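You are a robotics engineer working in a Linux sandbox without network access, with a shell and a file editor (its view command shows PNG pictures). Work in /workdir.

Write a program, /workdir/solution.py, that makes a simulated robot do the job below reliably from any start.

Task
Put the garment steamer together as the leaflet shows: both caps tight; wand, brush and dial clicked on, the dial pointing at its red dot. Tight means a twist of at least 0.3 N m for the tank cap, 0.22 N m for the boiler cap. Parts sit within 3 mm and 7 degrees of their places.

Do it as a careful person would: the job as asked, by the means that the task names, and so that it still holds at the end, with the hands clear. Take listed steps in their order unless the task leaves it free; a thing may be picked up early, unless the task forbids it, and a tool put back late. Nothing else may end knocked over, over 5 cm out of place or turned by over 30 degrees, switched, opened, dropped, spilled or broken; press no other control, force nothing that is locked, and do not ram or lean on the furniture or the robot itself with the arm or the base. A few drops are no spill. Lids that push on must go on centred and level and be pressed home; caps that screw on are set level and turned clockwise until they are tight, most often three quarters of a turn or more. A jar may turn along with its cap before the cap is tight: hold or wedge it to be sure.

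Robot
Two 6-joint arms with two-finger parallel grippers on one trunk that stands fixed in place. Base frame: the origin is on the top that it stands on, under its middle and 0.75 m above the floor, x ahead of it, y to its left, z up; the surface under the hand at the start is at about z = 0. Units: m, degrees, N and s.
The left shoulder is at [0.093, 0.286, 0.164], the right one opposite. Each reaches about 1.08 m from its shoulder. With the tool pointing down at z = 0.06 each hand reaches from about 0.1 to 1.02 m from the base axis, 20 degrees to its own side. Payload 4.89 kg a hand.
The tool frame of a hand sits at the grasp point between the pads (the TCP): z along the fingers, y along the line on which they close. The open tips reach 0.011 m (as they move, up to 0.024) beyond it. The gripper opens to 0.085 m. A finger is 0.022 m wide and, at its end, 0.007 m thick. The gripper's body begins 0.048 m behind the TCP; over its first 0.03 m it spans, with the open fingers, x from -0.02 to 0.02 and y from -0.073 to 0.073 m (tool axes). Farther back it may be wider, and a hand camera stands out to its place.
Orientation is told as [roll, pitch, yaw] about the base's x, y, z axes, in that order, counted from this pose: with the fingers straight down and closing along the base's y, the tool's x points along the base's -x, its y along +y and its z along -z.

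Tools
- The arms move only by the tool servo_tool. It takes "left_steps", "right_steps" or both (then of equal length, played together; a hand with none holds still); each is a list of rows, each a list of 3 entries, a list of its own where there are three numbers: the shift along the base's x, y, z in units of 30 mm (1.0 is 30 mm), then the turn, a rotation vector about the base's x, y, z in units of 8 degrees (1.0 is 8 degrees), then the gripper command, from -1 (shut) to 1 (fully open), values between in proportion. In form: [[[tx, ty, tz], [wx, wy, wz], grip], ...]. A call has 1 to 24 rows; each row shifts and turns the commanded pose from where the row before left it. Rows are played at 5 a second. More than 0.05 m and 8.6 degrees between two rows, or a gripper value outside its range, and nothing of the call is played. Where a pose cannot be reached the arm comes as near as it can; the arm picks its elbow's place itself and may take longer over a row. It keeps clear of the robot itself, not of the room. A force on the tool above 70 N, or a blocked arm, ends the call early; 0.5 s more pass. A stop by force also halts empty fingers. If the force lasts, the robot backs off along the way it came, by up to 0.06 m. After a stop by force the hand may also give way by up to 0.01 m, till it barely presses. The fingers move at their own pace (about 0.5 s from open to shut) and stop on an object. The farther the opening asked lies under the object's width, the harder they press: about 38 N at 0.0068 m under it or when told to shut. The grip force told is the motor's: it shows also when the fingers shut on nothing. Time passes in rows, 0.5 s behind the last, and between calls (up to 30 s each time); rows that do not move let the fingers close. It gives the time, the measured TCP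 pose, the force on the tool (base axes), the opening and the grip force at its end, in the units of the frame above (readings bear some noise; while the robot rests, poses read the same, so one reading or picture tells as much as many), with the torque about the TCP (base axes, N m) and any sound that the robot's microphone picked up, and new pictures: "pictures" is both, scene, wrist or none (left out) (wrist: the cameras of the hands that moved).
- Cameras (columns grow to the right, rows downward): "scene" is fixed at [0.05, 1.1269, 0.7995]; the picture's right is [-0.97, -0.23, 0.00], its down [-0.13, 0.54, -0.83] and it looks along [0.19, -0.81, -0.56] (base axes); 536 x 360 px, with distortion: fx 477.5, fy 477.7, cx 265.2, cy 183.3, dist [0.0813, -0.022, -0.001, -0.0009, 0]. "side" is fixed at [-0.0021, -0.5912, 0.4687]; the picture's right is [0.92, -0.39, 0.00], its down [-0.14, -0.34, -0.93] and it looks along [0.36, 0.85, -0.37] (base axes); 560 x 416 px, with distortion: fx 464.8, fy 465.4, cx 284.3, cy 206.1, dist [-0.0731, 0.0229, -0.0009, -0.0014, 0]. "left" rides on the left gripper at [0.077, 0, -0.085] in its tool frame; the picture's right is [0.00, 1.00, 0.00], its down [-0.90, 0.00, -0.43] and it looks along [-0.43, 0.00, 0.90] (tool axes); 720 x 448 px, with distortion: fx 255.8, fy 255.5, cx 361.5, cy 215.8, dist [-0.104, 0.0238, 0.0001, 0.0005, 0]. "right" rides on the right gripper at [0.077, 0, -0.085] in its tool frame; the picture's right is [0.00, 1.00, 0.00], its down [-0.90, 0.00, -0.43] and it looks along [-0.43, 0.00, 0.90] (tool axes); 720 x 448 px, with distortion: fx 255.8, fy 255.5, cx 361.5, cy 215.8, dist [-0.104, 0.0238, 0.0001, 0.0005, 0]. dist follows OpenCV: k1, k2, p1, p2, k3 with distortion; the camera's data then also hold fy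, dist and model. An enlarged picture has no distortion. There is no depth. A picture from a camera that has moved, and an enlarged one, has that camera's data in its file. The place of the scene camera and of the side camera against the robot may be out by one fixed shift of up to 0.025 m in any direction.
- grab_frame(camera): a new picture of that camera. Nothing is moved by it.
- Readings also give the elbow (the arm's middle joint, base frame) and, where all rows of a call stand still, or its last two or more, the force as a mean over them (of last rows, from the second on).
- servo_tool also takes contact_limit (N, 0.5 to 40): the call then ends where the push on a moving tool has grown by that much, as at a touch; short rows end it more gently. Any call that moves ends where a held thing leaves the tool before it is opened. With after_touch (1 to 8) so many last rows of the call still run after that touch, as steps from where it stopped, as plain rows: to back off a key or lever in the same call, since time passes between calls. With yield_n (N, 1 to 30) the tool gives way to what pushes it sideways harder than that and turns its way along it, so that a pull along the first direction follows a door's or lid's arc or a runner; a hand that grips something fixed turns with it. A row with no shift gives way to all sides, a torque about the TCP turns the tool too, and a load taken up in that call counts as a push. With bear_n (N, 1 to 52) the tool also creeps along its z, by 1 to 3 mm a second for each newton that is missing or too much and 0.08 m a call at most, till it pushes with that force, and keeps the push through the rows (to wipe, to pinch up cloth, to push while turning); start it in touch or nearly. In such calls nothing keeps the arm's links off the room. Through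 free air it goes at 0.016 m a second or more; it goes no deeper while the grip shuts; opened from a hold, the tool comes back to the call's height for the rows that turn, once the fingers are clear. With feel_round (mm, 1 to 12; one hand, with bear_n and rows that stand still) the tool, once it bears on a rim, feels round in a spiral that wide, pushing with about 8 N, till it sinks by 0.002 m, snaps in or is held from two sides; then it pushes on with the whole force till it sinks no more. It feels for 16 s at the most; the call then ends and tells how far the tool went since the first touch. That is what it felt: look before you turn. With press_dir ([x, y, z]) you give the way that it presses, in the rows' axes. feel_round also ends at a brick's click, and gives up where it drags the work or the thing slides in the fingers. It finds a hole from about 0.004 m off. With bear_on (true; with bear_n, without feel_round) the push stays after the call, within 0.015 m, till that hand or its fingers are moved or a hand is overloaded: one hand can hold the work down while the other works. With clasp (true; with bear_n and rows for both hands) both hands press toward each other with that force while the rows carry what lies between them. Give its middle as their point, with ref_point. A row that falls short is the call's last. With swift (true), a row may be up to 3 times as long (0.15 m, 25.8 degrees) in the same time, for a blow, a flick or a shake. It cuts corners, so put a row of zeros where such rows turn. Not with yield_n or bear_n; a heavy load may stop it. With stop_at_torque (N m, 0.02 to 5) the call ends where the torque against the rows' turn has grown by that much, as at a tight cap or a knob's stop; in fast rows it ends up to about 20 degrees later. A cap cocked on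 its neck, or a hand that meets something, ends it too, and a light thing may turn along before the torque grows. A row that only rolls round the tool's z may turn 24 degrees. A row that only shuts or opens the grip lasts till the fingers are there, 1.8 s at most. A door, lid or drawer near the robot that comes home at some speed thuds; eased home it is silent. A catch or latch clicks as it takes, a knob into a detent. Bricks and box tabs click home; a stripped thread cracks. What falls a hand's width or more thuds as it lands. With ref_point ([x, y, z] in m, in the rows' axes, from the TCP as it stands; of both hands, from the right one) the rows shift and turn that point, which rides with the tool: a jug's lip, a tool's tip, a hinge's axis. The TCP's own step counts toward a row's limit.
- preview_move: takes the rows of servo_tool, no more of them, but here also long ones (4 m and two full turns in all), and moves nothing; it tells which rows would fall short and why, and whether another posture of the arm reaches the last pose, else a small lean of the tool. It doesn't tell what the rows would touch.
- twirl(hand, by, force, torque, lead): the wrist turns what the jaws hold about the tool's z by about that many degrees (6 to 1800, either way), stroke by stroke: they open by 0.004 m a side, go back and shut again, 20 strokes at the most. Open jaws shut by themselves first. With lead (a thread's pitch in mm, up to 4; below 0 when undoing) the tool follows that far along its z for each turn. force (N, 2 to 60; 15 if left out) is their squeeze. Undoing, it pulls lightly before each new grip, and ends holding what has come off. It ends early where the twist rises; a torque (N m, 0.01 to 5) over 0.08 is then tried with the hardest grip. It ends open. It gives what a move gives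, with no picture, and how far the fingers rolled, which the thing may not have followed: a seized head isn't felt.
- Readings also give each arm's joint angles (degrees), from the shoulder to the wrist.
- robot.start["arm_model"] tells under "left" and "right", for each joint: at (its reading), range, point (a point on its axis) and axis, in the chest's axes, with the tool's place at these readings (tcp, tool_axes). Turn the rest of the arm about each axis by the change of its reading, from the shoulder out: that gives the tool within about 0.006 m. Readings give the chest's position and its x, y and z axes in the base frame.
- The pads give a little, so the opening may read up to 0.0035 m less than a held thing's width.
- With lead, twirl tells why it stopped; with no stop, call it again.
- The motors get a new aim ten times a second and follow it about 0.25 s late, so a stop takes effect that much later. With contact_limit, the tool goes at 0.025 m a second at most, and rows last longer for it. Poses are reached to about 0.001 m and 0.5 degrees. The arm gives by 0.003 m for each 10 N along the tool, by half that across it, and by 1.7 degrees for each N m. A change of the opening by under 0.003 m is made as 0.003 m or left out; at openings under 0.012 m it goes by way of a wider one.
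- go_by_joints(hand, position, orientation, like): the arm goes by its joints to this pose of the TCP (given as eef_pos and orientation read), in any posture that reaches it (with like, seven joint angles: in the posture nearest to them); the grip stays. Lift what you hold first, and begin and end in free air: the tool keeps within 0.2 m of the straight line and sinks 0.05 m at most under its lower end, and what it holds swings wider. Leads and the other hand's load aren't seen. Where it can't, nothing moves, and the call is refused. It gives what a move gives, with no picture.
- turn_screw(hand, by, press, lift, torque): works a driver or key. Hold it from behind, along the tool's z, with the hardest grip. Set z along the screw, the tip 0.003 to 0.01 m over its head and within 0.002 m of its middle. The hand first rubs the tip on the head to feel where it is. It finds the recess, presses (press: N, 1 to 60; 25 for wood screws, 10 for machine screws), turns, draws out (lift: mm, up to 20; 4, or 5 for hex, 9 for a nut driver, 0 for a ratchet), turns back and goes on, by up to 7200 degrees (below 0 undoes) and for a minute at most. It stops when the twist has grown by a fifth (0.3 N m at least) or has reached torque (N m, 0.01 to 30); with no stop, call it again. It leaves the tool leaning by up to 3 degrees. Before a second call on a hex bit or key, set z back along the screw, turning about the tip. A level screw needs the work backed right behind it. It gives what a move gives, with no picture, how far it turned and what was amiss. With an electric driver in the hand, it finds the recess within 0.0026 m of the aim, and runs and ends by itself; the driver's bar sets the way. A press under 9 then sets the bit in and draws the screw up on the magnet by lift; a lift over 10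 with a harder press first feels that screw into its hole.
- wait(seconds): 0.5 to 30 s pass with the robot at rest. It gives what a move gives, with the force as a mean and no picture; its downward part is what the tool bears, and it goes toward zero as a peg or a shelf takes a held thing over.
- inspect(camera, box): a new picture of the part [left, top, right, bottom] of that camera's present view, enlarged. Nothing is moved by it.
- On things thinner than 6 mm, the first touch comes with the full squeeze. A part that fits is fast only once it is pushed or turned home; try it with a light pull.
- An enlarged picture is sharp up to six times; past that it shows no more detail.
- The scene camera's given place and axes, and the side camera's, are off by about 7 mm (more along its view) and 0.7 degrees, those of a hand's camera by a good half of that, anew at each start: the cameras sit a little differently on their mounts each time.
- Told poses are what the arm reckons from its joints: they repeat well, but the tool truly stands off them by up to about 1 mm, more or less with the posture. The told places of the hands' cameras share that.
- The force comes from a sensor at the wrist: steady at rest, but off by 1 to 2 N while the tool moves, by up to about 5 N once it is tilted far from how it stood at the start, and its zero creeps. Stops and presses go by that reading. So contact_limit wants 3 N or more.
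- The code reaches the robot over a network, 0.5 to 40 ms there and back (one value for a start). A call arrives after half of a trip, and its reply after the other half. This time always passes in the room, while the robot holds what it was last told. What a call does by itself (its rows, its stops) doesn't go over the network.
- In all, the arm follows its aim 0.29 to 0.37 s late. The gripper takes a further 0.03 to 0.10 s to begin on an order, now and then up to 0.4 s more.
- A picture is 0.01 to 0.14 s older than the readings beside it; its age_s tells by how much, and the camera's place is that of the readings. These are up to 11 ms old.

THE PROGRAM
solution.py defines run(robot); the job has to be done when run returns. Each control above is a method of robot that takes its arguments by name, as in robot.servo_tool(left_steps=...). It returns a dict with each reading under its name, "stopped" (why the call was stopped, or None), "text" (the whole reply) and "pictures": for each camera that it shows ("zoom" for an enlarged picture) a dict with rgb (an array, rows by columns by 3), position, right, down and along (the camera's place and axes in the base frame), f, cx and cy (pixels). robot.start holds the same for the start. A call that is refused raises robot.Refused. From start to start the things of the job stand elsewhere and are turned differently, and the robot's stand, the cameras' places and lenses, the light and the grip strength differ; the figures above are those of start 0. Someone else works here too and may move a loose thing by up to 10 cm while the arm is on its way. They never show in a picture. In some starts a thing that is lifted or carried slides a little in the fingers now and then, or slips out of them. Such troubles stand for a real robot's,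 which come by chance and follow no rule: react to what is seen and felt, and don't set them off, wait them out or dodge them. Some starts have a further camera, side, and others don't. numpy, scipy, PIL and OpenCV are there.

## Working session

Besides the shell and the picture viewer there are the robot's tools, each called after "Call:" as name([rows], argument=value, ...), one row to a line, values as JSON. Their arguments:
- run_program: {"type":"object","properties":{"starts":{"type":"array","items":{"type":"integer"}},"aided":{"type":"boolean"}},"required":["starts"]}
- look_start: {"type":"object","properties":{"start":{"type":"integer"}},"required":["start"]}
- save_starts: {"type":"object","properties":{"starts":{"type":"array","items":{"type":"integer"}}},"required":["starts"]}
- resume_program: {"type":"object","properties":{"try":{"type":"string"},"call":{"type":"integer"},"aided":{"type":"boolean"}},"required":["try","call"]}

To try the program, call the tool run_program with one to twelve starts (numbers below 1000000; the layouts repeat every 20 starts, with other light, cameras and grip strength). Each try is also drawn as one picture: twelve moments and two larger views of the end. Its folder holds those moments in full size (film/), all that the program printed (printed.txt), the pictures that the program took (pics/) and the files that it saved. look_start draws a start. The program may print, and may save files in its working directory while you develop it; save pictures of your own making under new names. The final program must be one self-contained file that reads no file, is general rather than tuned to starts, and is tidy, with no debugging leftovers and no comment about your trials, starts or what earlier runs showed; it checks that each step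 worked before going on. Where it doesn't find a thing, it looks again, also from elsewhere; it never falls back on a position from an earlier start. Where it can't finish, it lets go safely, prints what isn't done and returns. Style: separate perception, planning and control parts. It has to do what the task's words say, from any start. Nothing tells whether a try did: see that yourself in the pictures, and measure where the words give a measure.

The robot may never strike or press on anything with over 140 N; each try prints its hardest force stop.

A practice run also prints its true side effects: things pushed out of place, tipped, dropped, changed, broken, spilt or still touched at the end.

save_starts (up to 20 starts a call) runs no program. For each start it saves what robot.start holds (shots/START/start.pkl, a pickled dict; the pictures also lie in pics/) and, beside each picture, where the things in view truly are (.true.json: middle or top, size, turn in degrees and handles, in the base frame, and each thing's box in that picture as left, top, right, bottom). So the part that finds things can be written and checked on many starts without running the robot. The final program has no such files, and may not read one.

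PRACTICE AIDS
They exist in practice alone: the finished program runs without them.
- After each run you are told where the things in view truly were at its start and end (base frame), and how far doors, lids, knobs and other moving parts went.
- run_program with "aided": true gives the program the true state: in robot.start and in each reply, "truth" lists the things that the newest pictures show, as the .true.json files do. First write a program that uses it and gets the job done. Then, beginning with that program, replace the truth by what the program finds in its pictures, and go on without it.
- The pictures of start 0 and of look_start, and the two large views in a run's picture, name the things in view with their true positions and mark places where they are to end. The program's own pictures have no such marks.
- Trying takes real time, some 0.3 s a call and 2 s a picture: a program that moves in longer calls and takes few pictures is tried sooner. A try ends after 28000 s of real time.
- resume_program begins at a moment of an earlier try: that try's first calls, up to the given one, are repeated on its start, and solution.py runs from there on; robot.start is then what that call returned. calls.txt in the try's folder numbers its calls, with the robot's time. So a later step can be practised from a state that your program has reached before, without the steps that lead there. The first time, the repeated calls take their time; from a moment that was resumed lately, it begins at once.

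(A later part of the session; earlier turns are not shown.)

```bash
cd /workdir/work; sed -n 520,1010p clean.py
```

```text
def ramp(value, zero, one):
    return np.clip((value - zero) / (one - zero), 0, 1)


def likeness(hsv, colour):
    """How well pixels match one of the product's colours, from 0 to 1."""
    hue, saturation, value = hsv[..., 0], hsv[..., 1], hsv[..., 2]
    if colour == "black":
        return ramp(saturation, 0.5, 0.3) * ramp(value, 0.62, 0.45)
    if colour == "white":
        return ramp(saturation, 0.4, 0.25) * ramp(value, 0.2, 0.35)
    if colour == "metal":
        return ramp(saturation, 0.4, 0.25)
    middle, width, least = HUES[colour]
    return ramp(np.abs(wrap(hue - middle)), width + 10, width) * ramp(saturation, least - 0.12, least)


def tint_of(shape, T, views):
    """The colour in which the shape's white faces show; its mean is 1."""
    skin = apply(T, shape.skin[shape.paint == "white"][::7])
    colours = np.concatenate([sample(view.rgb, view.pixels(skin))[view.sees(skin, [(shape, T)])] for view in views])
    return np.median((colours + 1.0) / (colours.mean(1, keepdims=True) + 1), axis=0)


def colour_steps(view, uv, normal, reach):
    """Offsets (in pixels) and strengths (0 to 1) of the steps in colour along each normal."""
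    offsets = np.arange(-reach - 2.0, reach + 2.5)
    line = uv[:, None] + normal[:, None] * offsets[:, None]
    across = (normal[:, ::-1] * [1, -1])[:, None]
    profile = sum(sample(view.tones, line + across * side) for side in (-1.5, 0, 1.5)) / 3
    slope = np.linalg.norm(profile[:, 2:] - profile[:, :-2], axis=2) / 2
    before, here, after = slope[:, :-2], slope[:, 1:-1], slope[:, 2:]
    peak = (here > before) & (here >= after)
    between = 0.5 * (before - after) / np.minimum(before - 2 * here + after, -1e-6)
    return offsets[2:-2] + np.where(peak, between, 0), peak * here ** 2 / (here ** 2 + 16)


class EdgeMatch:
    """The edges of a shape that one view should show, and the steps in colour found near them."""

    def __init__(self, view, shape, T, others):
        points, tangents = shape.edges(apply(inv(T), view.eye))
        world = apply(T, points)
        sideways = np.linalg.norm(np.cross(unit(world - view.eye), tangents @ T[:3, :3].T), axis=1)
        seen = (sideways > 0.3) & view.sees(world, [(shape, T), *others])
        self.view, self.points, self.tangents = view, points[seen], tangents[seen]

    def measure(self, T, blur):
        """Looks within about `blur` of the edges at pose T. Offsets are kept in metres."""
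        view = self.view
        self.world = apply(T, self.points)
        uv = view.pixels(self.world)
        along = view.pixels(self.world + 1e-4 * self.tangents @ T[:3, :3].T) - uv
        normal = unit(along)[:, ::-1] * [1, -1]
        pixel = apply(inv(view.pose), self.world)[:, 2:] / view.focal[0]
        moved = np.stack([view.pixels(self.world + step) - uv for step in 1e-5 * np.eye(3)], axis=1)
        self.gradient = (moved * normal[:, None]).sum(2) * pixel / 1e-5
        self.blur = np.maximum(blur, 0.7 * pixel)
        offsets, self.strength = colour_steps(view, uv, normal, int(3 * (self.blur / pixel).mean()) + 2)
        self.offsets = offsets * pixel

    def slopes(self, frame):
        """How far each edge moves for shifts along and turns about the frame's axes."""
        lever = np.cross(self.world - frame[:3, 3], self.gradient)
        return np.c_[self.gradient @ frame[:3, :3], math.radians(1) * lever @ frame[:3, :3]]

    def support(self, moved=0.0):
        return self.strength * np.exp(-0.5 * ((self.offsets - moved) / self.blur) ** 2)


def fit(shape, T, views, others, spread, blurs, axes=None, mount_spread=None):
    """Moves the pose until the shape's edges lie on the pictures' edges.

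    `spread` is how far the pose may be off (mm and degrees, along `axes`), and `blurs` how widely
    each round searches (mm). With `mount_spread` the cameras' common error is corrected as well.
    """
    axes = np.eye(4) if axes is None else axes
    spread = np.r_[spread, np.zeros(6) if mount_spread is None else mount_spread] * np.tile([MM] * 3 + [1] * 3, 2)
    total = np.zeros(12)
    for count, blur in enumerate(blurs):
        if count % 3 == 0:
            matches = [EdgeMatch(view, shape, T, others) for view in views]
            matches = [match for match in matches if len(match.points) > 8]
        frame = axes.copy()
        frame[:3, 3] = apply(T, shape.middle)
        slopes = []
        for match in matches:
            match.measure(T, blur * MM)
            slopes.append(np.c_[match.slopes(frame), -match.slopes(match.view.pose)] * spread)
        step = np.zeros(12)
        for _ in range(6):
            matrix, vector = np.eye(12), -total
            for match, slope in zip(matches, slopes):
                support = match.support((slope @ step)[:, None])
                mass = support.sum(1)
                target = (support * match.offsets).sum(1) / (mass + 1e-9)
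                weight = 0.1 * mass / (mass + 0.3) / match.blur[:, 0] ** 2
                matrix = matrix + slope.T @ (slope * weight[:, None])
                vector = vector + slope.T @ (weight * target)
            step = np.linalg.solve(matrix, vector)
        total += step
        step = step * spread
        T = frame @ shift(*step[:3]) @ turn(*step[3:6]) @ inv(frame) @ T
        for view in views if mount_spread is not None else ():
            view.pose = view.pose @ shift(*step[6:9]) @ turn(*step[9:])
    return T


def colour_match(shape, T, view, others):
    """How well the painted faces in a view have their colours; a colour of which little shows counts less."""
    skin = apply(T, shape.skin)
    shown = np.nonzero((shape.paint != "") & view.inside(view.pixels(skin)))[0]
    shown = shown[::len(shown) // 300 + 1]
    shown = shown[view.sees(skin[shown], [(shape, T), *others])]
    if not len(shown):
        return 1.0
    hsv = sample(view.hsv, view.pixels(apply(T, shape.under_skin[shown])), cv2.INTER_NEAREST)
    colours, counts = np.unique(shape.paint[shown], return_counts=True)
    matches = [likeness(hsv[shape.paint[shown] == colour], colour).mean() for colour in colours]
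    return np.average(matches, weights=np.minimum(counts, 15))


def agreement(shape, T, views, others):
    """How well the views show the shape at this pose, from 0 to 1; each counts by how much it sees."""
    total, count = 0.0, 0
    for view in views:
        match = EdgeMatch(view, shape, T, others)
        if len(match.points) > 8:
            match.measure(T, shape.tolerance)
            total += match.support().max(1).sum() * ramp(colour_match(shape, T, view, others), 0.1, 0.6)
            count += len(match.points)
    return total / max(count, 40)


BLURS = (7, 5.5, 4, 3, 2, 1.4, 1, 0.7, 0.5, 0.35, 0.25, 0.25)
CONVINCING = 0.3    # agreement at which a close view confirms a pose
LIKELY = 0.4        # agreement at which a find among many guesses is believed
CERTAIN = 0.75      # agreement at which nothing better is looked for
UNDECIDED = 0.22    # contrast between that of marks and that of a plain face
MOUNT_SPREAD = (3, 3, 3, 0.6, 0.6, 0.6)


Finding = collections.namedtuple("Finding", "score pose")


def measure(shape, guess, views, others, spread, widest=2, **options):
    """How well the views agree with the fitted pose, and that pose."""
    T = fit(shape, guess, views, others, spread, [blur for blur in BLURS if blur <= widest], **options)
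    return Finding(agreement(shape, T, views, others), T)


def ranked(findings):
    return sorted(findings, key=lambda finding: -finding.score)


def best_of(findings):
    return max(findings, key=lambda finding: finding.score, default=Finding(0, None))


def plainest(plain, others):
    """The plain finding, unless it is doubtful and one of the others fits clearly better."""
    if plain.score > CERTAIN:
        return plain
    other = best_of(others)
    return other if other.score > max(plain.score + 0.1, CONVINCING) else plain


def unevenness(view, points):
    """How much the picture varies over the points; an edge among them makes it large."""
    return np.linalg.norm(sample(view.tones, view.pixels(points)).std(0))


def mark_contrast(marks, T, views, others):
    """How clearly the views show the marks of a thing at this pose."""
    spots, normal = np.array(marks.spots) * MM, np.array(marks.normal)
    outside = apply(T, spots + MM * normal)
    errors = np.array(list(itertools.product(range(-marks.slack, marks.slack + 1), repeat=3)))[:, None] * MM
    contrasts = []
    for view in views:
        seen = view.sees(outside, others)
        if unit(view.eye - outside.mean(0)) @ T[:3, :3] @ normal > 0.3 and seen.mean() >= 0.5:
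            places = (apply(T, spots[seen] + errors + step) for step in np.array([(0, 0, 0), *marks.beside]) * MM)
            mark, *ground = (sample(view.hsv, view.pixels(p), cv2.INTER_NEAREST)[..., marks.channel] for p in places)
            contrasts.append(np.median(1 - mark / (np.min(ground, axis=0) + 0.01), axis=1).max(initial=0))
    return max(contrasts, default=UNDECIDED)


def facing(marks, T, views, others):
    """Of the poses that look alike, the one that the marks speak for, with their contrast; 0 if none stands out."""
    turns = np.array(marks.turns)
    contrasts = np.array([mark_contrast(marks, T @ turn(z=angle), views, others) for angle in turns])
    if np.ptp(contrasts) < 0.12:
        return Finding(0, T)
    best = np.radians(turns[contrasts > contrasts.max() - np.ptp(contrasts) / 3])
    return Finding(contrasts.max(), T @ turn(z=heading((np.cos(best).sum(), np.sin(best).sum()))))


class Planes:
    """Several views laid over each other on level planes, where all that has this height coincides."""

    CORNER, SIZE, CELL, LEVEL = np.array([0.0, -0.44]), (320, 510), 2 * MM, 3 * MM

    def __init__(self, views, blur):
        self.views, self.blur, self.maps = views, blur * MM / self.CELL, {}

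    def _laid(self, view, image, height):
        """A view's image as it falls on the cells at a height; zero where the view does not reach."""
        cells = np.array([[0, self.CELL, self.CORNER[0]], [self.CELL, 0, self.CORNER[1]], [0, 0, height], [0, 0, 1]])
        lens = np.r_[np.c_[np.diag(view.focal), view.centre], [[0, 0, 1]]]
        return cv2.warpPerspective(image, lens @ inv(view.pose)[:3] @ cells, self.SIZE[::-1],
                                   flags=cv2.INTER_LINEAR | cv2.WARP_INVERSE_MAP)

    def _feature(self, view, height, colour):
        """A colour's likeness, or else the direction of edges as a complex number of twice its angle."""
        if colour:
            return likeness(self._laid(view, view.hsv, height), colour)
        tones = self._laid(view, view.tones, height)
        dx, dy = (cv2.Sobel(tones, -1, k, 1 - k, ksize=1, scale=0.5) for k in (0, 1))
        xx, yy, xy = (cv2.transform(a * b, np.ones((1, 3))) for a, b in ((dx, dx), (dy, dy), (dx, dy)))
        return (xx - yy + 2j * xy) / (xx + yy + 60)

    def _map(self, level, colour):
        if (level, colour) not in self.maps:
            total, count = 0, 0
            for view in self.views:
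                inside = self._laid(view, np.ones(view.rgb.shape[:2], np.float32), level * self.LEVEL)
                inside = cv2.erode(inside, np.ones((3, 3))) > 0.99
                total, count = total + self._feature(view, level * self.LEVEL, colour) * inside, count + inside
            mean = gaussian_filter(total / np.maximum(count, 1.5), self.blur)
            self.maps[level, colour] = np.pad(mean, 64).astype(np.float32 if colour else np.complex64)
        return self.maps[level, colour]

    def _mean(self, points, colour, weights):
        """For each cell, the weighted mean of a feature over the points, counted from that cell."""
        total = 0
        cells = np.round(points / [self.CELL, self.CELL, self.LEVEL]).astype(int) + [64, 64, 0]
        for (i, j, level), weight in zip(cells, weights):
            total = total + weight * self._map(level, colour)[i:i + self.SIZE[0], j:j + self.SIZE[1]]
        return total.real / len(points)

    def scores(self, shape, rest, yaws):
        """For each yaw of a resting pose, how well the shape matches with its middle at each cell."""
        rest = shift(*-apply(rest, shape.middle)[:2]) @ rest
        above = 5 * UP
        edges, tangents = shape.edges(apply(inv(rest), above), 5 * MM)
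        edges, tangents, skin = apply(rest, edges), tangents @ rest[:3, :3].T, apply(rest, shape.skin)
        slopes, shown = np.abs(tangents[:, 2]), unhidden(edges, above, [(shape, rest)])
        level = np.nonzero(shown & (slopes <= max(0.3, np.median(slopes[shown]))))[0]
        level = level[::len(level) // 90 + 1]
        on_top = unhidden(skin + 0.3 * MM * UP, above, [(shape, rest @ shift(z=1e-5))])
        patches = {colour: skin[on_top & (shape.paint == colour)] for colour in set(shape.paint[on_top]) - {""}}
        for yaw in yaws:
            R = turn(z=yaw)
            directions = unit(tangents[level] @ R[:2, :3].T)
            normals = (-(directions[:, 0] - 1j * directions[:, 1]) ** 2).astype(np.complex64)
            score = np.maximum(self._mean(apply(R, edges[level]), None, normals), 0)
            for colour, patch in patches.items():
                patch = patch[::len(patch) // 24 + 1]
                score *= 0.1 + self._mean(apply(R, patch), colour, itertools.repeat(1))
            yield R @ rest, score

    def candidates(self, shape, rest, count):
        """The likeliest poses of a shape that rests in a given way, with their scores."""
        alike_all_round = shape.solids[0].round and abs(rest[2, 2]) > 0.99
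        poses, best, choice = [], np.zeros(self.SIZE), np.zeros(self.SIZE, int)
        for pose, score in self.scores(shape, rest, [0] if alike_all_round else range(0, 360, 6)):
            choice[score > best] = len(poses)
            best = np.maximum(best, score)
            poses.append(pose)
        peaks = np.argwhere((best == maximum_filter(best, 9)) & (best > 0))
        peaks = peaks[np.argsort(-best[tuple(peaks.T)])[:count]]
        return [Finding(best[i, j], shift(*self.CORNER + self.CELL * np.array([i, j])) @ poses[choice[i, j]])
                for i, j in peaks]


PLAY = (0.7, 0.7, 0.5, 0, 0, 0.7)  # how far a fitted part may stand off its seat, in mm and degrees
BASE_SPREAD = (5, 5, 0, 0, 0, 3)  # how far the base may stand from where it was first found
FREE_SPIN = 10  # how far a round part may be turned from where it is believed to point
FLOORS = (3 * MM, 50 * MM)  # heights at which a part may lie: on the bench or a tray, and on the base


class Scene:
    """Where the things are believed to be, which are already fitted, and what the hand holds."""

    def __init__(self):
        self.poses, self.origins, self.fitted, self.load = {}, {}, [], None

    def bodies(self, *without):
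        things = [(thing.shape, T) for thing, T in self.poses.items() if thing not in without]
        return things + [(thing.holder, T) for thing, T in self.origins.items() if thing.holder]

    def seat(self, part):
        return self.poses[part.host] @ part.on_host

    def put(self, thing, T):
        """Notes a thing's pose. The base and all that is fitted to it move as one."""
        if thing in self.fitted:
            return self.put(thing.host, T @ inv(thing.on_host))
        self.poses[thing] = T
        for part in self.fitted:
            self.poses[part] = self.seat(part)

    def forget(self, part):
        self.poses.pop(part, None)

    def lose_load(self):
        self.forget(self.load.part)
        self.load = None

    def misfit(self, part, T):
        """A pose against the part's seat: mm aside, mm above, and degrees tilted and turned."""
        local = inv(self.seat(part)) @ T
        turned = abs(heading(local[:, 0])) if part.marks else 0
        return np.hypot(*local[:2, 3]) / MM, local[2, 3] / MM, tilt(local), turned

    def ready_for(self, part):
        return part.host is BASE or part.host in self.fitted

    def engaged(self, part, T):
        """Whether the part has gone on as far as it does before it is fastened."""
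        if not self.ready_for(part):
            return False
        aside, above, tilted, turned = self.misfit(part, T)
        return aside < 2.8 and -3 < above < part.loose + 2.5 and tilted < 6 and (part.round or turned < 6)

    def aligned(self, part, T):
        """Whether the part is engaged and points the right way."""
        return self.engaged(part, T) and self.misfit(part, T)[3] < 5

    def hangs(self, part, T):
        """Whether a soft part has caught on its way down round its neck."""
        aside, above = self.misfit(part, T)[:2]
        return part.grip.soft and aside < 9 and above < part.entry - 8 and not self.engaged(part, T)

    def _settle(self, part, guess, views, widest):
        """Refines a loose part's pose; one that is nearly upright is taken to lean only on good evidence."""
        fitting = functools.partial(measure, part.shape, views=views, others=self.bodies(part), widest=widest)
        plain = levelled(guess, part.shape.middle) if tilt(guess) < 20 else guess
        spin = FREE_SPIN if part.round else 3
        leaning = (fitting(guess, spread=(3, 3, 3, lean, lean, spin)) for lean in (5,))
        return plainest(fitting(plain, spread=(3, 3, 3, 0, 0, spin)), leaning)

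    def confirm(self, part, views):
        """Measures a loose part near its believed pose; forgets it unless the last view shows it there."""
        self.poses[part] = self._settle(part, self.poses[part], views, 2).pose
        if agreement(part.shape, self.poses[part], views[-1:], self.bodies(part)) < CONVINCING:
            self.forget(part)
        return part in self.poses

    def confirm_host(self, host, views):
        """Measures the steamer as a whole and then its host part; tells whether the last view shows it."""
        whole, others = assembly(len(self.fitted)), self.bodies(BASE, *self.fitted)
        fitting = functools.partial(measure, whole, views=views, others=others)
        guess = raised(self.poses[BASE], -self.poses[BASE][2, 3])
        dragged = (fitting(guess @ turn(z=angle), spread=(6, 6, 1, 0, 0, 4), widest=4) for angle in (0, -7, -14))
        T = plainest(fitting(guess, spread=(3, 3, 1, 0, 0, 2)), dragged).pose
        if agreement(whole, T, views[-1:], others) < CONVINCING:
            return False
        self.put(BASE, T)
        self.put(host, measure(host.shape, self.poses[host], views, self.bodies(host), PLAY, 1).pose)
        return True

    def confirm_seated(self, part, views):
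        """Whether the views show the part home on its host."""
        self.poses[part] = self.seat(part)
        self.confirm_host(part.host, views)
        self.poses[part] = self.seat(part)
        if self.confirm(part, views) and part.round and part.marks:
            self.face(part, views[-1:])
            self.confirm(part, views)
        T = self.poses.get(part)
        return T is not None and self.engaged(part, T) and self.misfit(part, T)[1] < 2.2

    def face(self, part, views):
        """Tells the part's front from its back if the views allow; returns how clearly they show its marks."""
        contrast, self.poses[part] = facing(part.marks, self.poses[part], views, self.bodies(part))
        return contrast

    def measure_load(self, view, gap):
        """Notes how the load sits in the fingers: it may have rolled, slid down or swung."""
        load, tool = self.load, view.hand[0][1]
        squashed = tool @ np.diag([1, min(1, gap / (load.grip.width * MM)) if load.grip.soft else 1, 1, 1])
        bare = copy.copy(view)
        bare.hand = view.hand[:1]
        spin = (FREE_SPIN if load.part.round else 1) if load.part.marks and load.rest is None else 0
        pinch = shift(z=tip_reach(load.grip.held_gap) - load.depth / 2)

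        def measured(downs, swings, spread, widest=2):
            for down, swing in itertools.product(downs, swings):
                guess = squashed @ pinch @ shift(z=down * MM) @ turn(y=swing) @ inv(pinch) @ load.pose
                yield measure(load.part.shape, guess, [bare], [], (*spread, spin), widest, axes=tool)

        best = best_of(measured([0], [0], (0.7, 0.3, 0, 0, 0), 1))
        best = plainest(best, measured((0, 4, 8, 13), [0], (2, 0.4, 4, 0, 0)))
        best = plainest(best, measured((0, 5), (-6, 0, 6), (2, 0.4, 4, 0, 3)))
        if best.score < LIKELY + 0.1:
            best = plainest(best, measured([0], (-45, -30, -15, 15, 30, 45), (2, 0.4, 4, 0, 6), 3))
        if best.score > LIKELY:
            load.pose = inv(squashed) @ best.pose

    def calibrate(self, views):
        """Fits the base and the camera's mount together; returns the mount's correction, or None."""
        told = views[0].pose
        for _ in range(2):
            self.put(BASE, fit(BASE.shape, self.poses[BASE], views, [], BASE_SPREAD, BLURS, mount_spread=MOUNT_SPREAD))
        agreed = all(agreement(BASE.shape, self.poses[BASE], [view], []) > CONVINCING for view in views[-4:])
        return inv(told) @ views[0].pose if agreed else None

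    def find_base(self, views):
        """Looks for the base in views whose cameras may still be a little off."""
        whole = assembly(len(self.fitted))
        best = best_of(measure(whole, guess, [copy.copy(view) for view in views], [], BASE_SPREAD, 4,
                               mount_spread=MOUNT_SPREAD)
                       for _, guess in Planes(views, 3).candidates(whole, np.eye(4), 3))
        if best.score > LIKELY:
            self.put(BASE, best.pose)
        return best.score > LIKELY

    def find_parts(self, views, wanted):
        """Checks each loose part's place against the views, and looks for those that are not there.

        The wanted part may have fallen, so it is looked for in every way that it can lie.
        """
        loose = [part for part in STEPS if part not in self.fitted and not (self.load and self.load.part is part)]
        for part in loose:
            if part in self.poses and self._judge(part, self.poses[part], views).score < LIKELY:
                self.forget(part)
        planes = Planes(views, 1.5)
        for part in sorted(loose, key=lambda part: part is wanted):
            if part not in self.poses:
                upright = [guess for _, guess in planes.candidates(part.shape, shift(z=FLOORS[0]), 4)]
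                if part is not wanted:
                    best = best_of(self._judge(part, guess, views) for guess in upright)
                else:
                    best = self._pick(part, upright + self._fallen(part, planes), views)
                    if best.score < LIKELY + 0.1:
                        best = best_of([best, self._pick(part, self._leaning(part, planes), views)])
                if best.score > LIKELY:
                    self.poses[part] = best.pose

    def _fallen(self, part, planes):
        """Guesses at a part that lies on the level, or has fallen onto its seat."""
        rests = [raised(rest, floor) for floor in FLOORS for rest in part.rests][1:]
        guesses = [guess for rest in rests for _, guess in planes.candidates(part.shape, rest, 6)]
        for height in np.arange(0, part.entry, 7) * MM if self.ready_for(part) else ():
            leans = [turn(z=angle) @ turn(x=lean) for lean in (15, 35) for angle in range(0, 360, 45) if part.grip.soft]
            guesses += [self.seat(part) @ shift(z=height) @ lean for lean in (np.eye(4), *leans)]
        return guesses

    def _leaning(self, part, planes):
        """Guesses at a part that leans on something, at any angle."""
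        spins = [0] if part.round else range(0, 360, 30)
        leans = [turn(y=lean) @ turn(z=spin) for lean in range(30, 180, 30) for spin in spins]
        rests = [raised(lean, FLOORS[0] - part.shape.lowest(lean)) for lean in leans]
        return [guess for _, guess in ranked(f for rest in rests for f in planes.candidates(part.shape, rest, 4))[:24]]

    def _pick(self, part, guesses, views):
        """The best of the guesses at a fallen part."""
        findings = ranked(self._judge(part, guess, views) for guess in guesses)
        propped = (self._judge(part, self._propped(part, T, views), views) for _, T in findings[:4])
        return plainest(best_of(findings), propped)

    def _propped(self, part, guess, views):
        """The guess refined for a part that may lie higher and askew, on top of another."""
        fitting = functools.partial(measure, part.shape, views=views, others=self.bodies(part), widest=4)
        return best_of(fitting(raised(guess, height), spread=(4, 4, 6, 8, 8, 5)) for height in (0, 8 * MM)).pose

    def _judge(self, part, guess, views):
        """Refines a guess and rates it; a pose inside another thing counts for nothing."""
        score, T = self._settle(part, guess, views, 3)
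        points = apply(T, part.shape.skin)
        inside = any((other.shape.distance(apply(inv(pose), points)) < -2 * MM).mean() > 0.05
                     for other, pose in self.poses.items() if other is not part)
        return Finding(0 if inside and not self.engaged(part, T) else score, T)


# ------------------------------------------------------------------------------------------------
# Planning
# ------------------------------------------------------------------------------------------------

LEAN = 56  # how far the hand may lean from straight down


class Trouble(Exception):
    """A step did not go as planned."""


class Wrist:
    """Ties a pose of the tool to the places of the wrist's joints and to the last one's angle, its roll."""

    RANGE = 168
```

```bash
cd /workdir/work; sed -n 1010,1420p clean.py
```

```text
    RANGE = 168
    RADIUS = 0.065

    def __init__(self, start, side):
        model = start["arm_model"][side]
        points, along = np.array(model["point"]), np.array(model["tool_axes"][2])
        self.length = (model["tcp"] - points[-2]) @ along
        centre = model["tcp"] - self.length * along
        self.offset = (centre - points[0]) @ model["axis"][1]
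        self.links = np.linalg.norm(points[-2] - centre), (points[-3] - points[-2]) @ model["axis"][1]
        self.shoulder = start["chest position"] + points[0]
        self.column = self.shoulder * [1, 1, 0]
        self.span = np.linalg.norm(np.cross(np.diff(points[2:5], axis=0), model["axis"][1]), axis=1).sum()

    def _axes(self, position, along):
        """The axis of the elbow, and the tool's x at no roll."""
        centre = position - self.length * along - self.column
        pan = heading(centre) - math.degrees(math.asin(np.clip(self.offset / np.hypot(*centre[:2]), -1, 1)))
        elbow = turn(z=pan)[:3, 1]
        return elbow, unit(np.cross(elbow, along))

    def pose(self, position, along, roll):
        x = self._axes(position, along)[1]
        T = shift(*position)
        T[:3, :3] = np.c_[x, np.cross(along, x), along]
        return T @ turn(z=roll)

    def roll(self, T):
        return heading((inv(self.pose(T[:3, 3], T[:3, 2], 0)) @ T)[:, 0])

    def joints(self, T):
        """Points along the middle of the wrist's housings."""
        elbow, x = self._axes(T[:3, 3], T[:3, 2])
        steps = [T[:3, 3] - self.length * T[:3, 2], *[self.links[0] / 2 * x] * 2, *[self.links[1] / 2 * elbow] * 2]
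        return np.cumsum(steps, axis=0)

    def admits(self, T):
        """Whether the arm reaches the pose with a bent elbow, and with its last joint in range."""
        stretch = np.cross(self.joints(T)[-1] - self.shoulder, self._axes(T[:3, 3], T[:3, 2])[0])
        return np.linalg.norm(stretch) < self.span - 10 * MM and abs(self.roll(T)) < self.RANGE

    def between(self, start, goal, shares):
        """Poses on the straight way from start to goal, along which the last joint stays in range."""
        first, last = self.roll(start), self.roll(goal)
        mixes = ((share, start + share * (goal - start)) for share in shares)
        return [self.pose(T[:3, 3], unit(T[:3, 2]), first + share * (last - first)) for share, T in mixes]

    def swung(self, pan, reach, height):
        """The pose, fingers down, with the whole arm swung round to `pan`."""
        return shift(*self.column) @ turn(z=pan) @ shift(reach, self.offset, height) @ DOWN


class Planner:
    """Chooses holds, viewpoints and routes that keep clear of what is known to stand about."""

    BACK = 0.555      # the boxes at the back of the bench begin here
    CLUTTER = 0.12    # to the sides of the job's things, other things may pile up this high
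    RIM = 0.01        # the height of the trays' rims
    TRAVEL = 0.2      # the height to which the hand must be able to rise wherever it goes
    CEILING = 0.38
    TRUNK = 0.09      # the robot's own trunk ends here
    BENCH = tuple(itertools.product((0.2, 0.33, 0.45), (0.0, 0.1, 0.19)))  # places between the trays

    def __init__(self, scene, wrist):
        self.scene, self.wrist = scene, wrist
        self.blocked = []  # poses of the tool at which the fingers met something unforeseen

    def _room(self, points, without):
        """How far points keep from the things and from the bounds of the work area."""
        bodies = self.scene.bodies()
        x, y, z = points.T
        farthest, across = [T[0, 3] + 0.03 for _, T in bodies], [T[1, 3] for _, T in bodies] or [0]
        outside = np.maximum(min(across) - y, y - max(across)) - 0.06
        least = min(max([self.BACK, *farthest]) - x.max(), (z - np.minimum(outside, self.CLUTTER)).min())
        for shape, T in self.scene.bodies(without):
            local = apply(inv(T), points)
            near = np.all((local > shape.low - 0.08) & (local < shape.high + 0.08), axis=1)
            if near.any():
                least = min(least, shape.distance(local[near]).min())
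        return least

    def clearance(self, tool, gap, handled=None):
        """How much room the hand and its load have. At a part that is `handled`, the fingers may come low."""
        points, load = [gripper(gap).skin, CAMERA_BODY.skin], self.scene.load
        if load and not handled:
            points.append(apply(load.pose, load.part.shape.skin))
        points, joints = apply(tool, np.concatenate(points)), self.wrist.joints(tool)
        lowest = CAMERA_BODY.lowest(tool) if handled else points[:, 2].min()
        least = min(self._room(points, handled), lowest - self.RIM)
        if tilt(tool) < 170:
            least = min(least, min(self._room(joints, None), joints[:, 2].min() - self.RIM) - Wrist.RADIUS)
        return least

    def _reachable(self, tool):
        return self.wrist.admits(raised(tool, max(self.TRAVEL - tool[2, 3], 0)))

    def clear_above(self, tool, gap):
        """The pose, raised until the hand is free there."""
        for height in np.arange(0, max(self.CEILING - tool[2, 3], MM), 0.01):
            if self.clearance(raised(tool, height), gap) > 15 * MM:
                return raised(tool, height)
        return None

    def route(self, start, goal, gap):
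        """Up, across and down again, no higher than is needed."""
        length = np.linalg.norm((goal - start)[:2, 3])
        swing = abs(self.wrist.roll(goal) - self.wrist.roll(start)) + angle_between(start[:3, 2], goal[:3, 2])
        if length < 5 * MM and swing < 3:
            return [goal]
        shares = np.linspace(0, 1, int(length / 0.012 + swing / 8) + 2)
        for level in np.arange(max(start[2, 3], goal[2, 3], 0.06), self.CEILING, 0.01):
            ends = [raised(T, level - T[2, 3]) for T in (start, goal)]
            needed = min([12 * MM] + [self.clearance(raised(T, 0.5), gap) - MM for T in ends])
            if all(self.clearance(T, gap) > needed for T in self.wrist.between(*ends, shares)):
                return [end for end, T in zip(ends, (start, goal)) if level > T[2, 3] + MM] + [goal]
        raise Trouble("there is no free way")

    def vantage(self, point, azimuth, back, height, gap):
        """A free pose with the camera `height` over a point and `back` from it towards `azimuth`."""
        for swerve, nearer in itertools.product((0, 20, -20, 45, -45, 90, -90, 135, -135, 180), (0, 0.04)):
            camera = shift(*point) @ turn(z=azimuth + swerve) @ shift(back, 0, height) @ turn(x=180)
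            tool = self.clear_above(shift(x=-nearer) @ camera @ shift(*-CAMERA_AT), gap)
            if tool is not None and self._reachable(tool):
                return tool
        raise Trouble("there is no free place to look from")

    def _merit(self, hold, T, roll):
        """Rates the hand's pose at a part that is at T, by its clearance and the wrist's way from `roll`."""
        tool, gap = hold.tool_at(T), hold.grip.open_gap
        if tilt(tool) < 180 - LEAN or not self._reachable(tool):
            return -np.inf
        if tilt(tool) < 170 and self.wrist.joints(tool)[:, 0].min() < self.TRUNK + Wrist.RADIUS:
            return -np.inf
        near, least = stand_off(hold, T), np.inf
        for pose in tool, (tool + near) / 2, near, raised(near, 0.03), raised(near, 0.07):
            least = min(least, self.clearance(pose, gap, hold.part))
            if least < 2 * MM:
                return -np.inf
        blocked = sum(np.linalg.norm((tool - other)[:3, 3]) < 15 * MM and abs(tool[:3, 1] @ other[:3, 1]) > 0.85
                      and angle_between(tool[:3, 2], other[:3, 2]) < 10 for other in self.blocked)
        return min(least / MM, 14) - abs(self.wrist.roll(tool) - roll) / 40 - 30 * blocked

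    def hold(self, part, tool, doubt=None):
        """The best way to take a part, to fit it if it stands upright or else to turn it over; or None.

        `doubt` rates the ground under fingertips that come down lower than a tray's rim.
        """
        T, grip = self.scene.poses[part], part.grip
        holds = [Hold(part, grip, inv(frame @ DOWN @ shift(z=-tip_reach(grip.held_gap)))) for frame in grip.frames()]
        if part.reversible and tilt(T) > 90:
            T = self.scene.poses[part] = T @ shift(z=part.shape.high[2]) @ turn(x=180)

        def merit(hold):
            taking = hold.tool_at(T)
            rating = self._merit(hold, T, self.wrist.roll(tool))
            if doubt and rating > -np.inf and gripper(grip.held_gap).lowest(taking) < self.RIM - 2 * MM:
                rating -= sum(doubt(apply(taking, footprint(grip, side))) for side in (-1, 1))
            if part.marks and rating > -np.inf:
                rating += self._merit(hold, self.scene.seat(part), self.wrist.roll(taking))
            return rating

        turning = functools.partial(self._turning_hold, T=T, roll=self.wrist.roll(tool))
        return best_by(merit, holds) or turning(pinch_holds(part, T)) or turning(pinch_holds(part, T, awkward=True))

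    def _turning_hold(self, holds, T, roll):
        """Of these holds, one that sets a fallen part upright, or else lays it where that can be done next."""
        merits = [self._merit(hold, T, roll) + 40 * hold.rights + 20 * (hold.rest is None) + hold.depth / MM / 2
                  for hold in holds]
        in_turn = (holds[i] for i in np.argsort(merits)[::-1][:60] if merits[i] > -np.inf)
        return next((hold for hold in in_turn if self._leads_on(hold, T)), None)

    def _leads_on(self, hold, T):
        """Whether a part that is taken at T can be brought to where its hold says."""
        if hold.rest is None:
            return any(self._merit(hold, self.scene.seat(hold.part) @ spin, 0) > -np.inf for spin in hold.part.spins)
        return any(merit > -np.inf for merit, _ in self._landings(hold, T))

    def _spots(self, part, T):
        """Level places: where things stood, the bench away from the trays, and the tank's socket."""
        scene = self.scene
        on_trays = [scene.origins.get(other, scene.poses.get(other, T))[:2, 3] for other in STEPS]
        spots = [shift(*origin[:3, 3]) for other, origin in scene.origins.items() if not other.holder]
        spots += [shift(*xy) for xy in self.BENCH if np.linalg.norm(np.subtract(on_trays, xy), axis=1).min() > 0.09]
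        return spots if TANK in scene.fitted or part is TANK else [*spots, scene.seat(TANK)]

    def _landings(self, hold, T):
        """The poses in which a held part could be put down as its hold says, each with its merit."""
        part, roll = hold.part, self.wrist.roll(hold.tool_at(T))
        if hold.rights and part.holder and part in self.scene.origins:
            for yaw in range(0, 360, 30 if part.round else 180):
                pose = self.scene.origins[part] @ turn(z=yaw)
                yield self._merit(hold, pose, roll) + 40, pose
        rest = shift(*-apply(hold.rest, part.shape.middle)[:2]) @ hold.rest
        sequels = [later for later in ([] if hold.rights else pinch_holds(part, rest))
                   if later.rights and self._leads_on(later, T)]
        for spot, yaw in itertools.product(self._spots(part, T), range(0, 360, 30)):
            pose = spot @ turn(z=yaw) @ rest
            room = self._room(apply(raised(pose, 12 * MM), part.shape.skin), part)
            merit = self._merit(hold, pose, roll) + min(room / MM, 40) / 4 if room > 6 * MM else -np.inf
            if merit > -np.inf and not hold.rights:
                merit += max((self._merit(later, pose, roll) for later in sequels), default=-np.inf)
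            yield merit, pose

    def landing(self, hold, T):
        """The best pose in which to put down a held part that is now at T."""
        merit, pose = max(self._landings(hold, T), key=lambda landing: landing[0], default=(-np.inf, None))
        if merit == -np.inf:
            raise Trouble("there is no room to put it down")
        return pose

    def spin(self, tool):
        """The turn about its seat with which the load is best put on; a cap is left room to be screwed."""
        load, part = self.scene.load, self.scene.load.part
        roll = -Wrist.RANGE if part.twist else self.wrist.roll(tool)
        best = best_by(lambda spin: self._merit(load, self.scene.seat(part) @ spin, roll), part.spins)
        if best is None:
            load.rest = np.eye(4)
            raise Trouble("its seat cannot be reached with this hold")
        return best


def best_by(merit, options):
    """The option with the highest merit; None if there is none that will do."""
    merits = [merit(option) for option in options]
    return options[int(np.argmax(merits))] if max(merits, default=-np.inf) > -np.inf else None


def pinch_holds(part, T, awkward=False):
    """The holds on a part that lies at T, each with a rest in which the hand could put it down again.

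    A slender part, which comes in a holder, may also be fitted straight from such a hold.
    In `awkward` holds the fingers may close on a slant and hold by their very tips.
    """
    holds = []
    for grip in part.pinches:
        slant = 0.56 if awkward else 0.14 if grip.turns is ALL_ROUND else 0.3
        level = [frame for frame in grip.frames() if abs((T @ frame)[2, 1]) < slant]
        for frame, lean in itertools.product(level[::len(level) // 12 + 1], range(0, 360, 9)):
            tips = frame @ turn(y=lean) @ DOWN
            spin = turn(z=-heading(frame[:, 0])) if part.round else np.eye(4)
            for rest in (rest @ spin for rest in part.rests):
                leans = 180 - tilt(T @ tips), 180 - tilt(rest @ tips)
                turned = angle_between(rest[2, :3], T[2, :3]) > 45
                if max(leans) < (LEAN if turned else 36 if awkward else 23) and tilt(rest) < 135:
                    holds += deepest(Hold(part, grip, inv(tips), rest), T, (4 if awkward else 12) * MM)
    return holds + [dataclasses.replace(hold, rest=None) for hold in holds if hold.rights and part.holder]


def deepest(hold, T, most):
    """The hold, given for the fingertips, up to `most` deeper as the part and the floor allow; none if none does."""
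    shape, grip = hold.part.shape, hold.grip
    shut, opened = gripper(grip.held_gap), gripper(grip.open_gap)
    floor = -6 * MM if grip.soft else MM  # a soft part may be let go a little above its place
    for deeper in np.arange(most, -3 * MM, -2 * MM):
        trial = dataclasses.replace(hold, pose=shift(z=tip_reach(grip.held_gap) - deeper) @ hold.pose)
        way = (shift(z=back) @ trial.pose for back in np.linspace(0, trial.depth, 5))
        if (shut.lowest(trial.tool_at(T)) > shape.lowest(T) + MM and shut.lowest(trial.tool_at(hold.rest)) > floor
                and all(opened.distance(apply(pose, shape.skin)).min() > 0.5 * MM for pose in way)):
            return [trial]
    return []


def stand_off(hold, T):
    """The tool's pose with the fingertips drawn back clear of a part at T."""
    return hold.tool_at(T) @ shift(z=-hold.depth - 12 * MM)


def footprint(grip, side):
    """The points, in the tool frame, over which a fingertip comes down and closes."""
    across = side * np.linspace((grip.width / 2 + 2) * MM, grip.open_gap / 2 + 11 * MM, 24)
    return np.array(list(itertools.product(np.linspace(-13, 13, 14) * MM, across, [tip_reach(grip.held_gap)])))


# ------------------------------------------------------------------------------------------------
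# Control
# ------------------------------------------------------------------------------------------------

class Arm:
    """One arm: its `pose` as measured, and its `aim`, from which the rows of a move are counted."""

    def __init__(self, robot, side):
        self.robot, self.side = robot, side
        self.wrist = Wrist(robot.start, side)
        self.opening, self.clicked = FULL_GAP, False
        self._read(robot.start)

    def _read(self, reply):
        self.pose = shift(*reply[f"{self.side}_eef_pos"])
        self.pose[:3, :3] = Rotation.from_euler("xyz", reply[f"{self.side}_orientation"], degrees=True).as_matrix()
        self.pose = self.aim = self.pose @ DOWN
        self.gap, self.gripping = reply[f"{self.side}_finger_gap"], reply[f"{self.side}_gripper_force"] > 0.6
        self.stopped, self.text = reply["stopped"], reply["text"]
        self.slipped = "left the tool" in self.text
        self.clicked |= any(line.startswith("heard") and ("snap" in line or "click" in line)
                            for line in self.text.splitlines())

    def _call(self, control, **arguments):
        try:
            self._read(control(**arguments))
        except self.robot.Refused as refusal:
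            raise Trouble(str(refusal)) from refusal

    def _play(self, steps, goal=None, **options):
        """Plays steps, each a shift and a rotation vector, until they end at `goal` or are stopped."""
        grip = float(np.clip(2 * self.opening / FULL_GAP - 1, -1, 1))
        rows = [[(step[:3] / 0.03).tolist(), (step[3:] / 8).tolist(), grip] for step in steps]
        for first in range(0, len(rows), 24):
            self._call(self.robot.servo_tool, **{f"{self.side}_steps": rows[first:first + 24]}, **options)
            if self.stopped:
                return
        if goal is not None:
            self.aim = goal

    def _steps(self, goal, stride, ramp_rows):
        """The fewest steps to the goal that are short enough, with gentle ends."""
        for count in itertools.count(1):
            sizes = np.minimum(np.minimum(np.arange(count) + 1, count - np.arange(count)), ramp_rows)
            poses = [self.aim, *self.wrist.between(self.aim, goal, np.cumsum(sizes) / sizes.sum())]
            steps = np.array([np.r_[(b - a)[:3, 3], rotation_vector(b @ inv(a))] for a, b in zip(poses, poses[1:])])
            if np.linalg.norm(steps[:, :3], axis=1).max() <= stride and np.linalg.norm(steps[:, 3:], axis=1).max() < 8.4:
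                return steps

    def move(self, goal, stride=45 * MM):
        far = np.linalg.norm((goal - self.aim)[:2, 3]) > 0.02
        self._play(self._steps(goal, stride, 2), goal)
        if self.stopped:
            raise Trouble(self.stopped)
        if np.linalg.norm((goal - self.pose)[:3, 3]) > 15 * MM:
            self.aim = self.pose
            raise Trouble("the arm fell short of its aim")
        if far:  # The joints' scatter averages out; a lasting offset is taken up by degrees.
            self.aim = self.wrist.between(goal, self.pose, [0.3])[0]

    def lift(self, height, stride=45 * MM):
        self.move(raised(self.aim, height), stride)

    def probe(self, goal, force, stride=4 * MM):
        """Moves until the goal is reached or something pushes back; tells whether something did."""
        self._play(self._steps(goal, stride, 1), goal, contact_limit=force)
        if self.stopped and "as much as was asked" not in self.stopped:
            raise Trouble(self.stopped)
        return bool(self.stopped)

    def feel_in(self, force):
        self._play([np.zeros(6)] * 2, bear_n=force, feel_round=4, press_dir=[0, 0, -1])

    def set_opening(self, opening):
        if abs(opening - self.opening) > MM:
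            self.opening = opening
            self._play([np.zeros(6)], self.aim)

    def start_thread(self, angle):
        """Turns clockwise under a light push."""
        self._play([np.r_[0, 0, 0, 12 * self.pose[:3, 2]]] * int(angle / 12), bear_n=6, stop_at_torque=0.15)

    def tighten(self, twist, pitch):
        """Screws on, stroke by stroke; tells whether the twist was reached."""
        self._call(self.robot.twirl, hand=self.side, by=1200, force=25, torque=twist, lead=pitch)
        self.opening = self.gap
        return "rose to the torque" in self.text


class Camera:
    """The hand camera, with the corrections that its told place and its colours need."""

    def __init__(self, robot, arm):
        self.robot, self.arm = robot, arm
        self.mount, self.tint = np.eye(4), np.ones(3)
        self.wide = View(robot.start["pictures"][arm.side], self.mount, self.tint, None)
        self.on_tool = inv(arm.pose) @ self.wide.pose

    def view(self, points, load):
        """An enlarged picture that holds the points, or else all that lies before the fingers."""
        size = np.array(self.wide.rgb.shape[1::-1])
        low, high = np.array([0.19, 0]) * size, np.array([0.81, 0.62]) * size
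        if points is not None:
            self.wide.pose = self.arm.pose @ self.on_tool
            uv = np.clip(self.wide.pixels(points), 0, size)
            low, high = uv.min(0), uv.max(0)
        half = size / 2 * np.clip(((high - low) / size).max(), 1 / 6, 0.8)
        middle = np.clip((low + high) / 2, half, size - half)
        box = [int(v) for v in (*(middle - half), *(middle + half))]
        picture = self.robot.inspect(camera=self.arm.side, box=box)["pictures"]["zoom"]
        held = [(load.part.shape, self.arm.pose @ load.pose)] if load else []
        return View(picture, self.mount, self.tint, [(gripper(self.arm.gap), self.arm.pose), *held])


# ------------------------------------------------------------------------------------------------
# The job
# ------------------------------------------------------------------------------------------------

# Places of the TCP (x, y, yaw) from which the bench is looked over: first the middle, then further out.
STATIONS = ([(0.3, 0.26, 0), (0.4, 0.26, 0), (0.4, 0.08, 0), (0.3, 0.08, 0), (0.3, -0.1, 0), (0.4, -0.1, 0)],
            [(0.4, -0.1, 90), (0.2, -0.1, 90), (0.42, 0.08, 180), (0.25, 0.08, 180), (0.2, 0.26, -90), (0.38, 0.26, -90)])
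STATION_HEIGHT = 0.28
ATTEMPTS = 6
ANGLE_TOLERANCE = 7


class Job:
    def __init__(self, robot):
        self.arm, self.idle_arm = Arm(robot, "right"), Arm(robot, "left")
        self.camera = Camera(robot, self.arm)
        self.scene = Scene()
        self.planner = Planner(self.scene, self.arm.wrist)
        self.calibrated, self.askew = False, []

    # Getting about and looking

    def make_room(self):
        """Swings the idle arm round to the back, away from the bench."""
```

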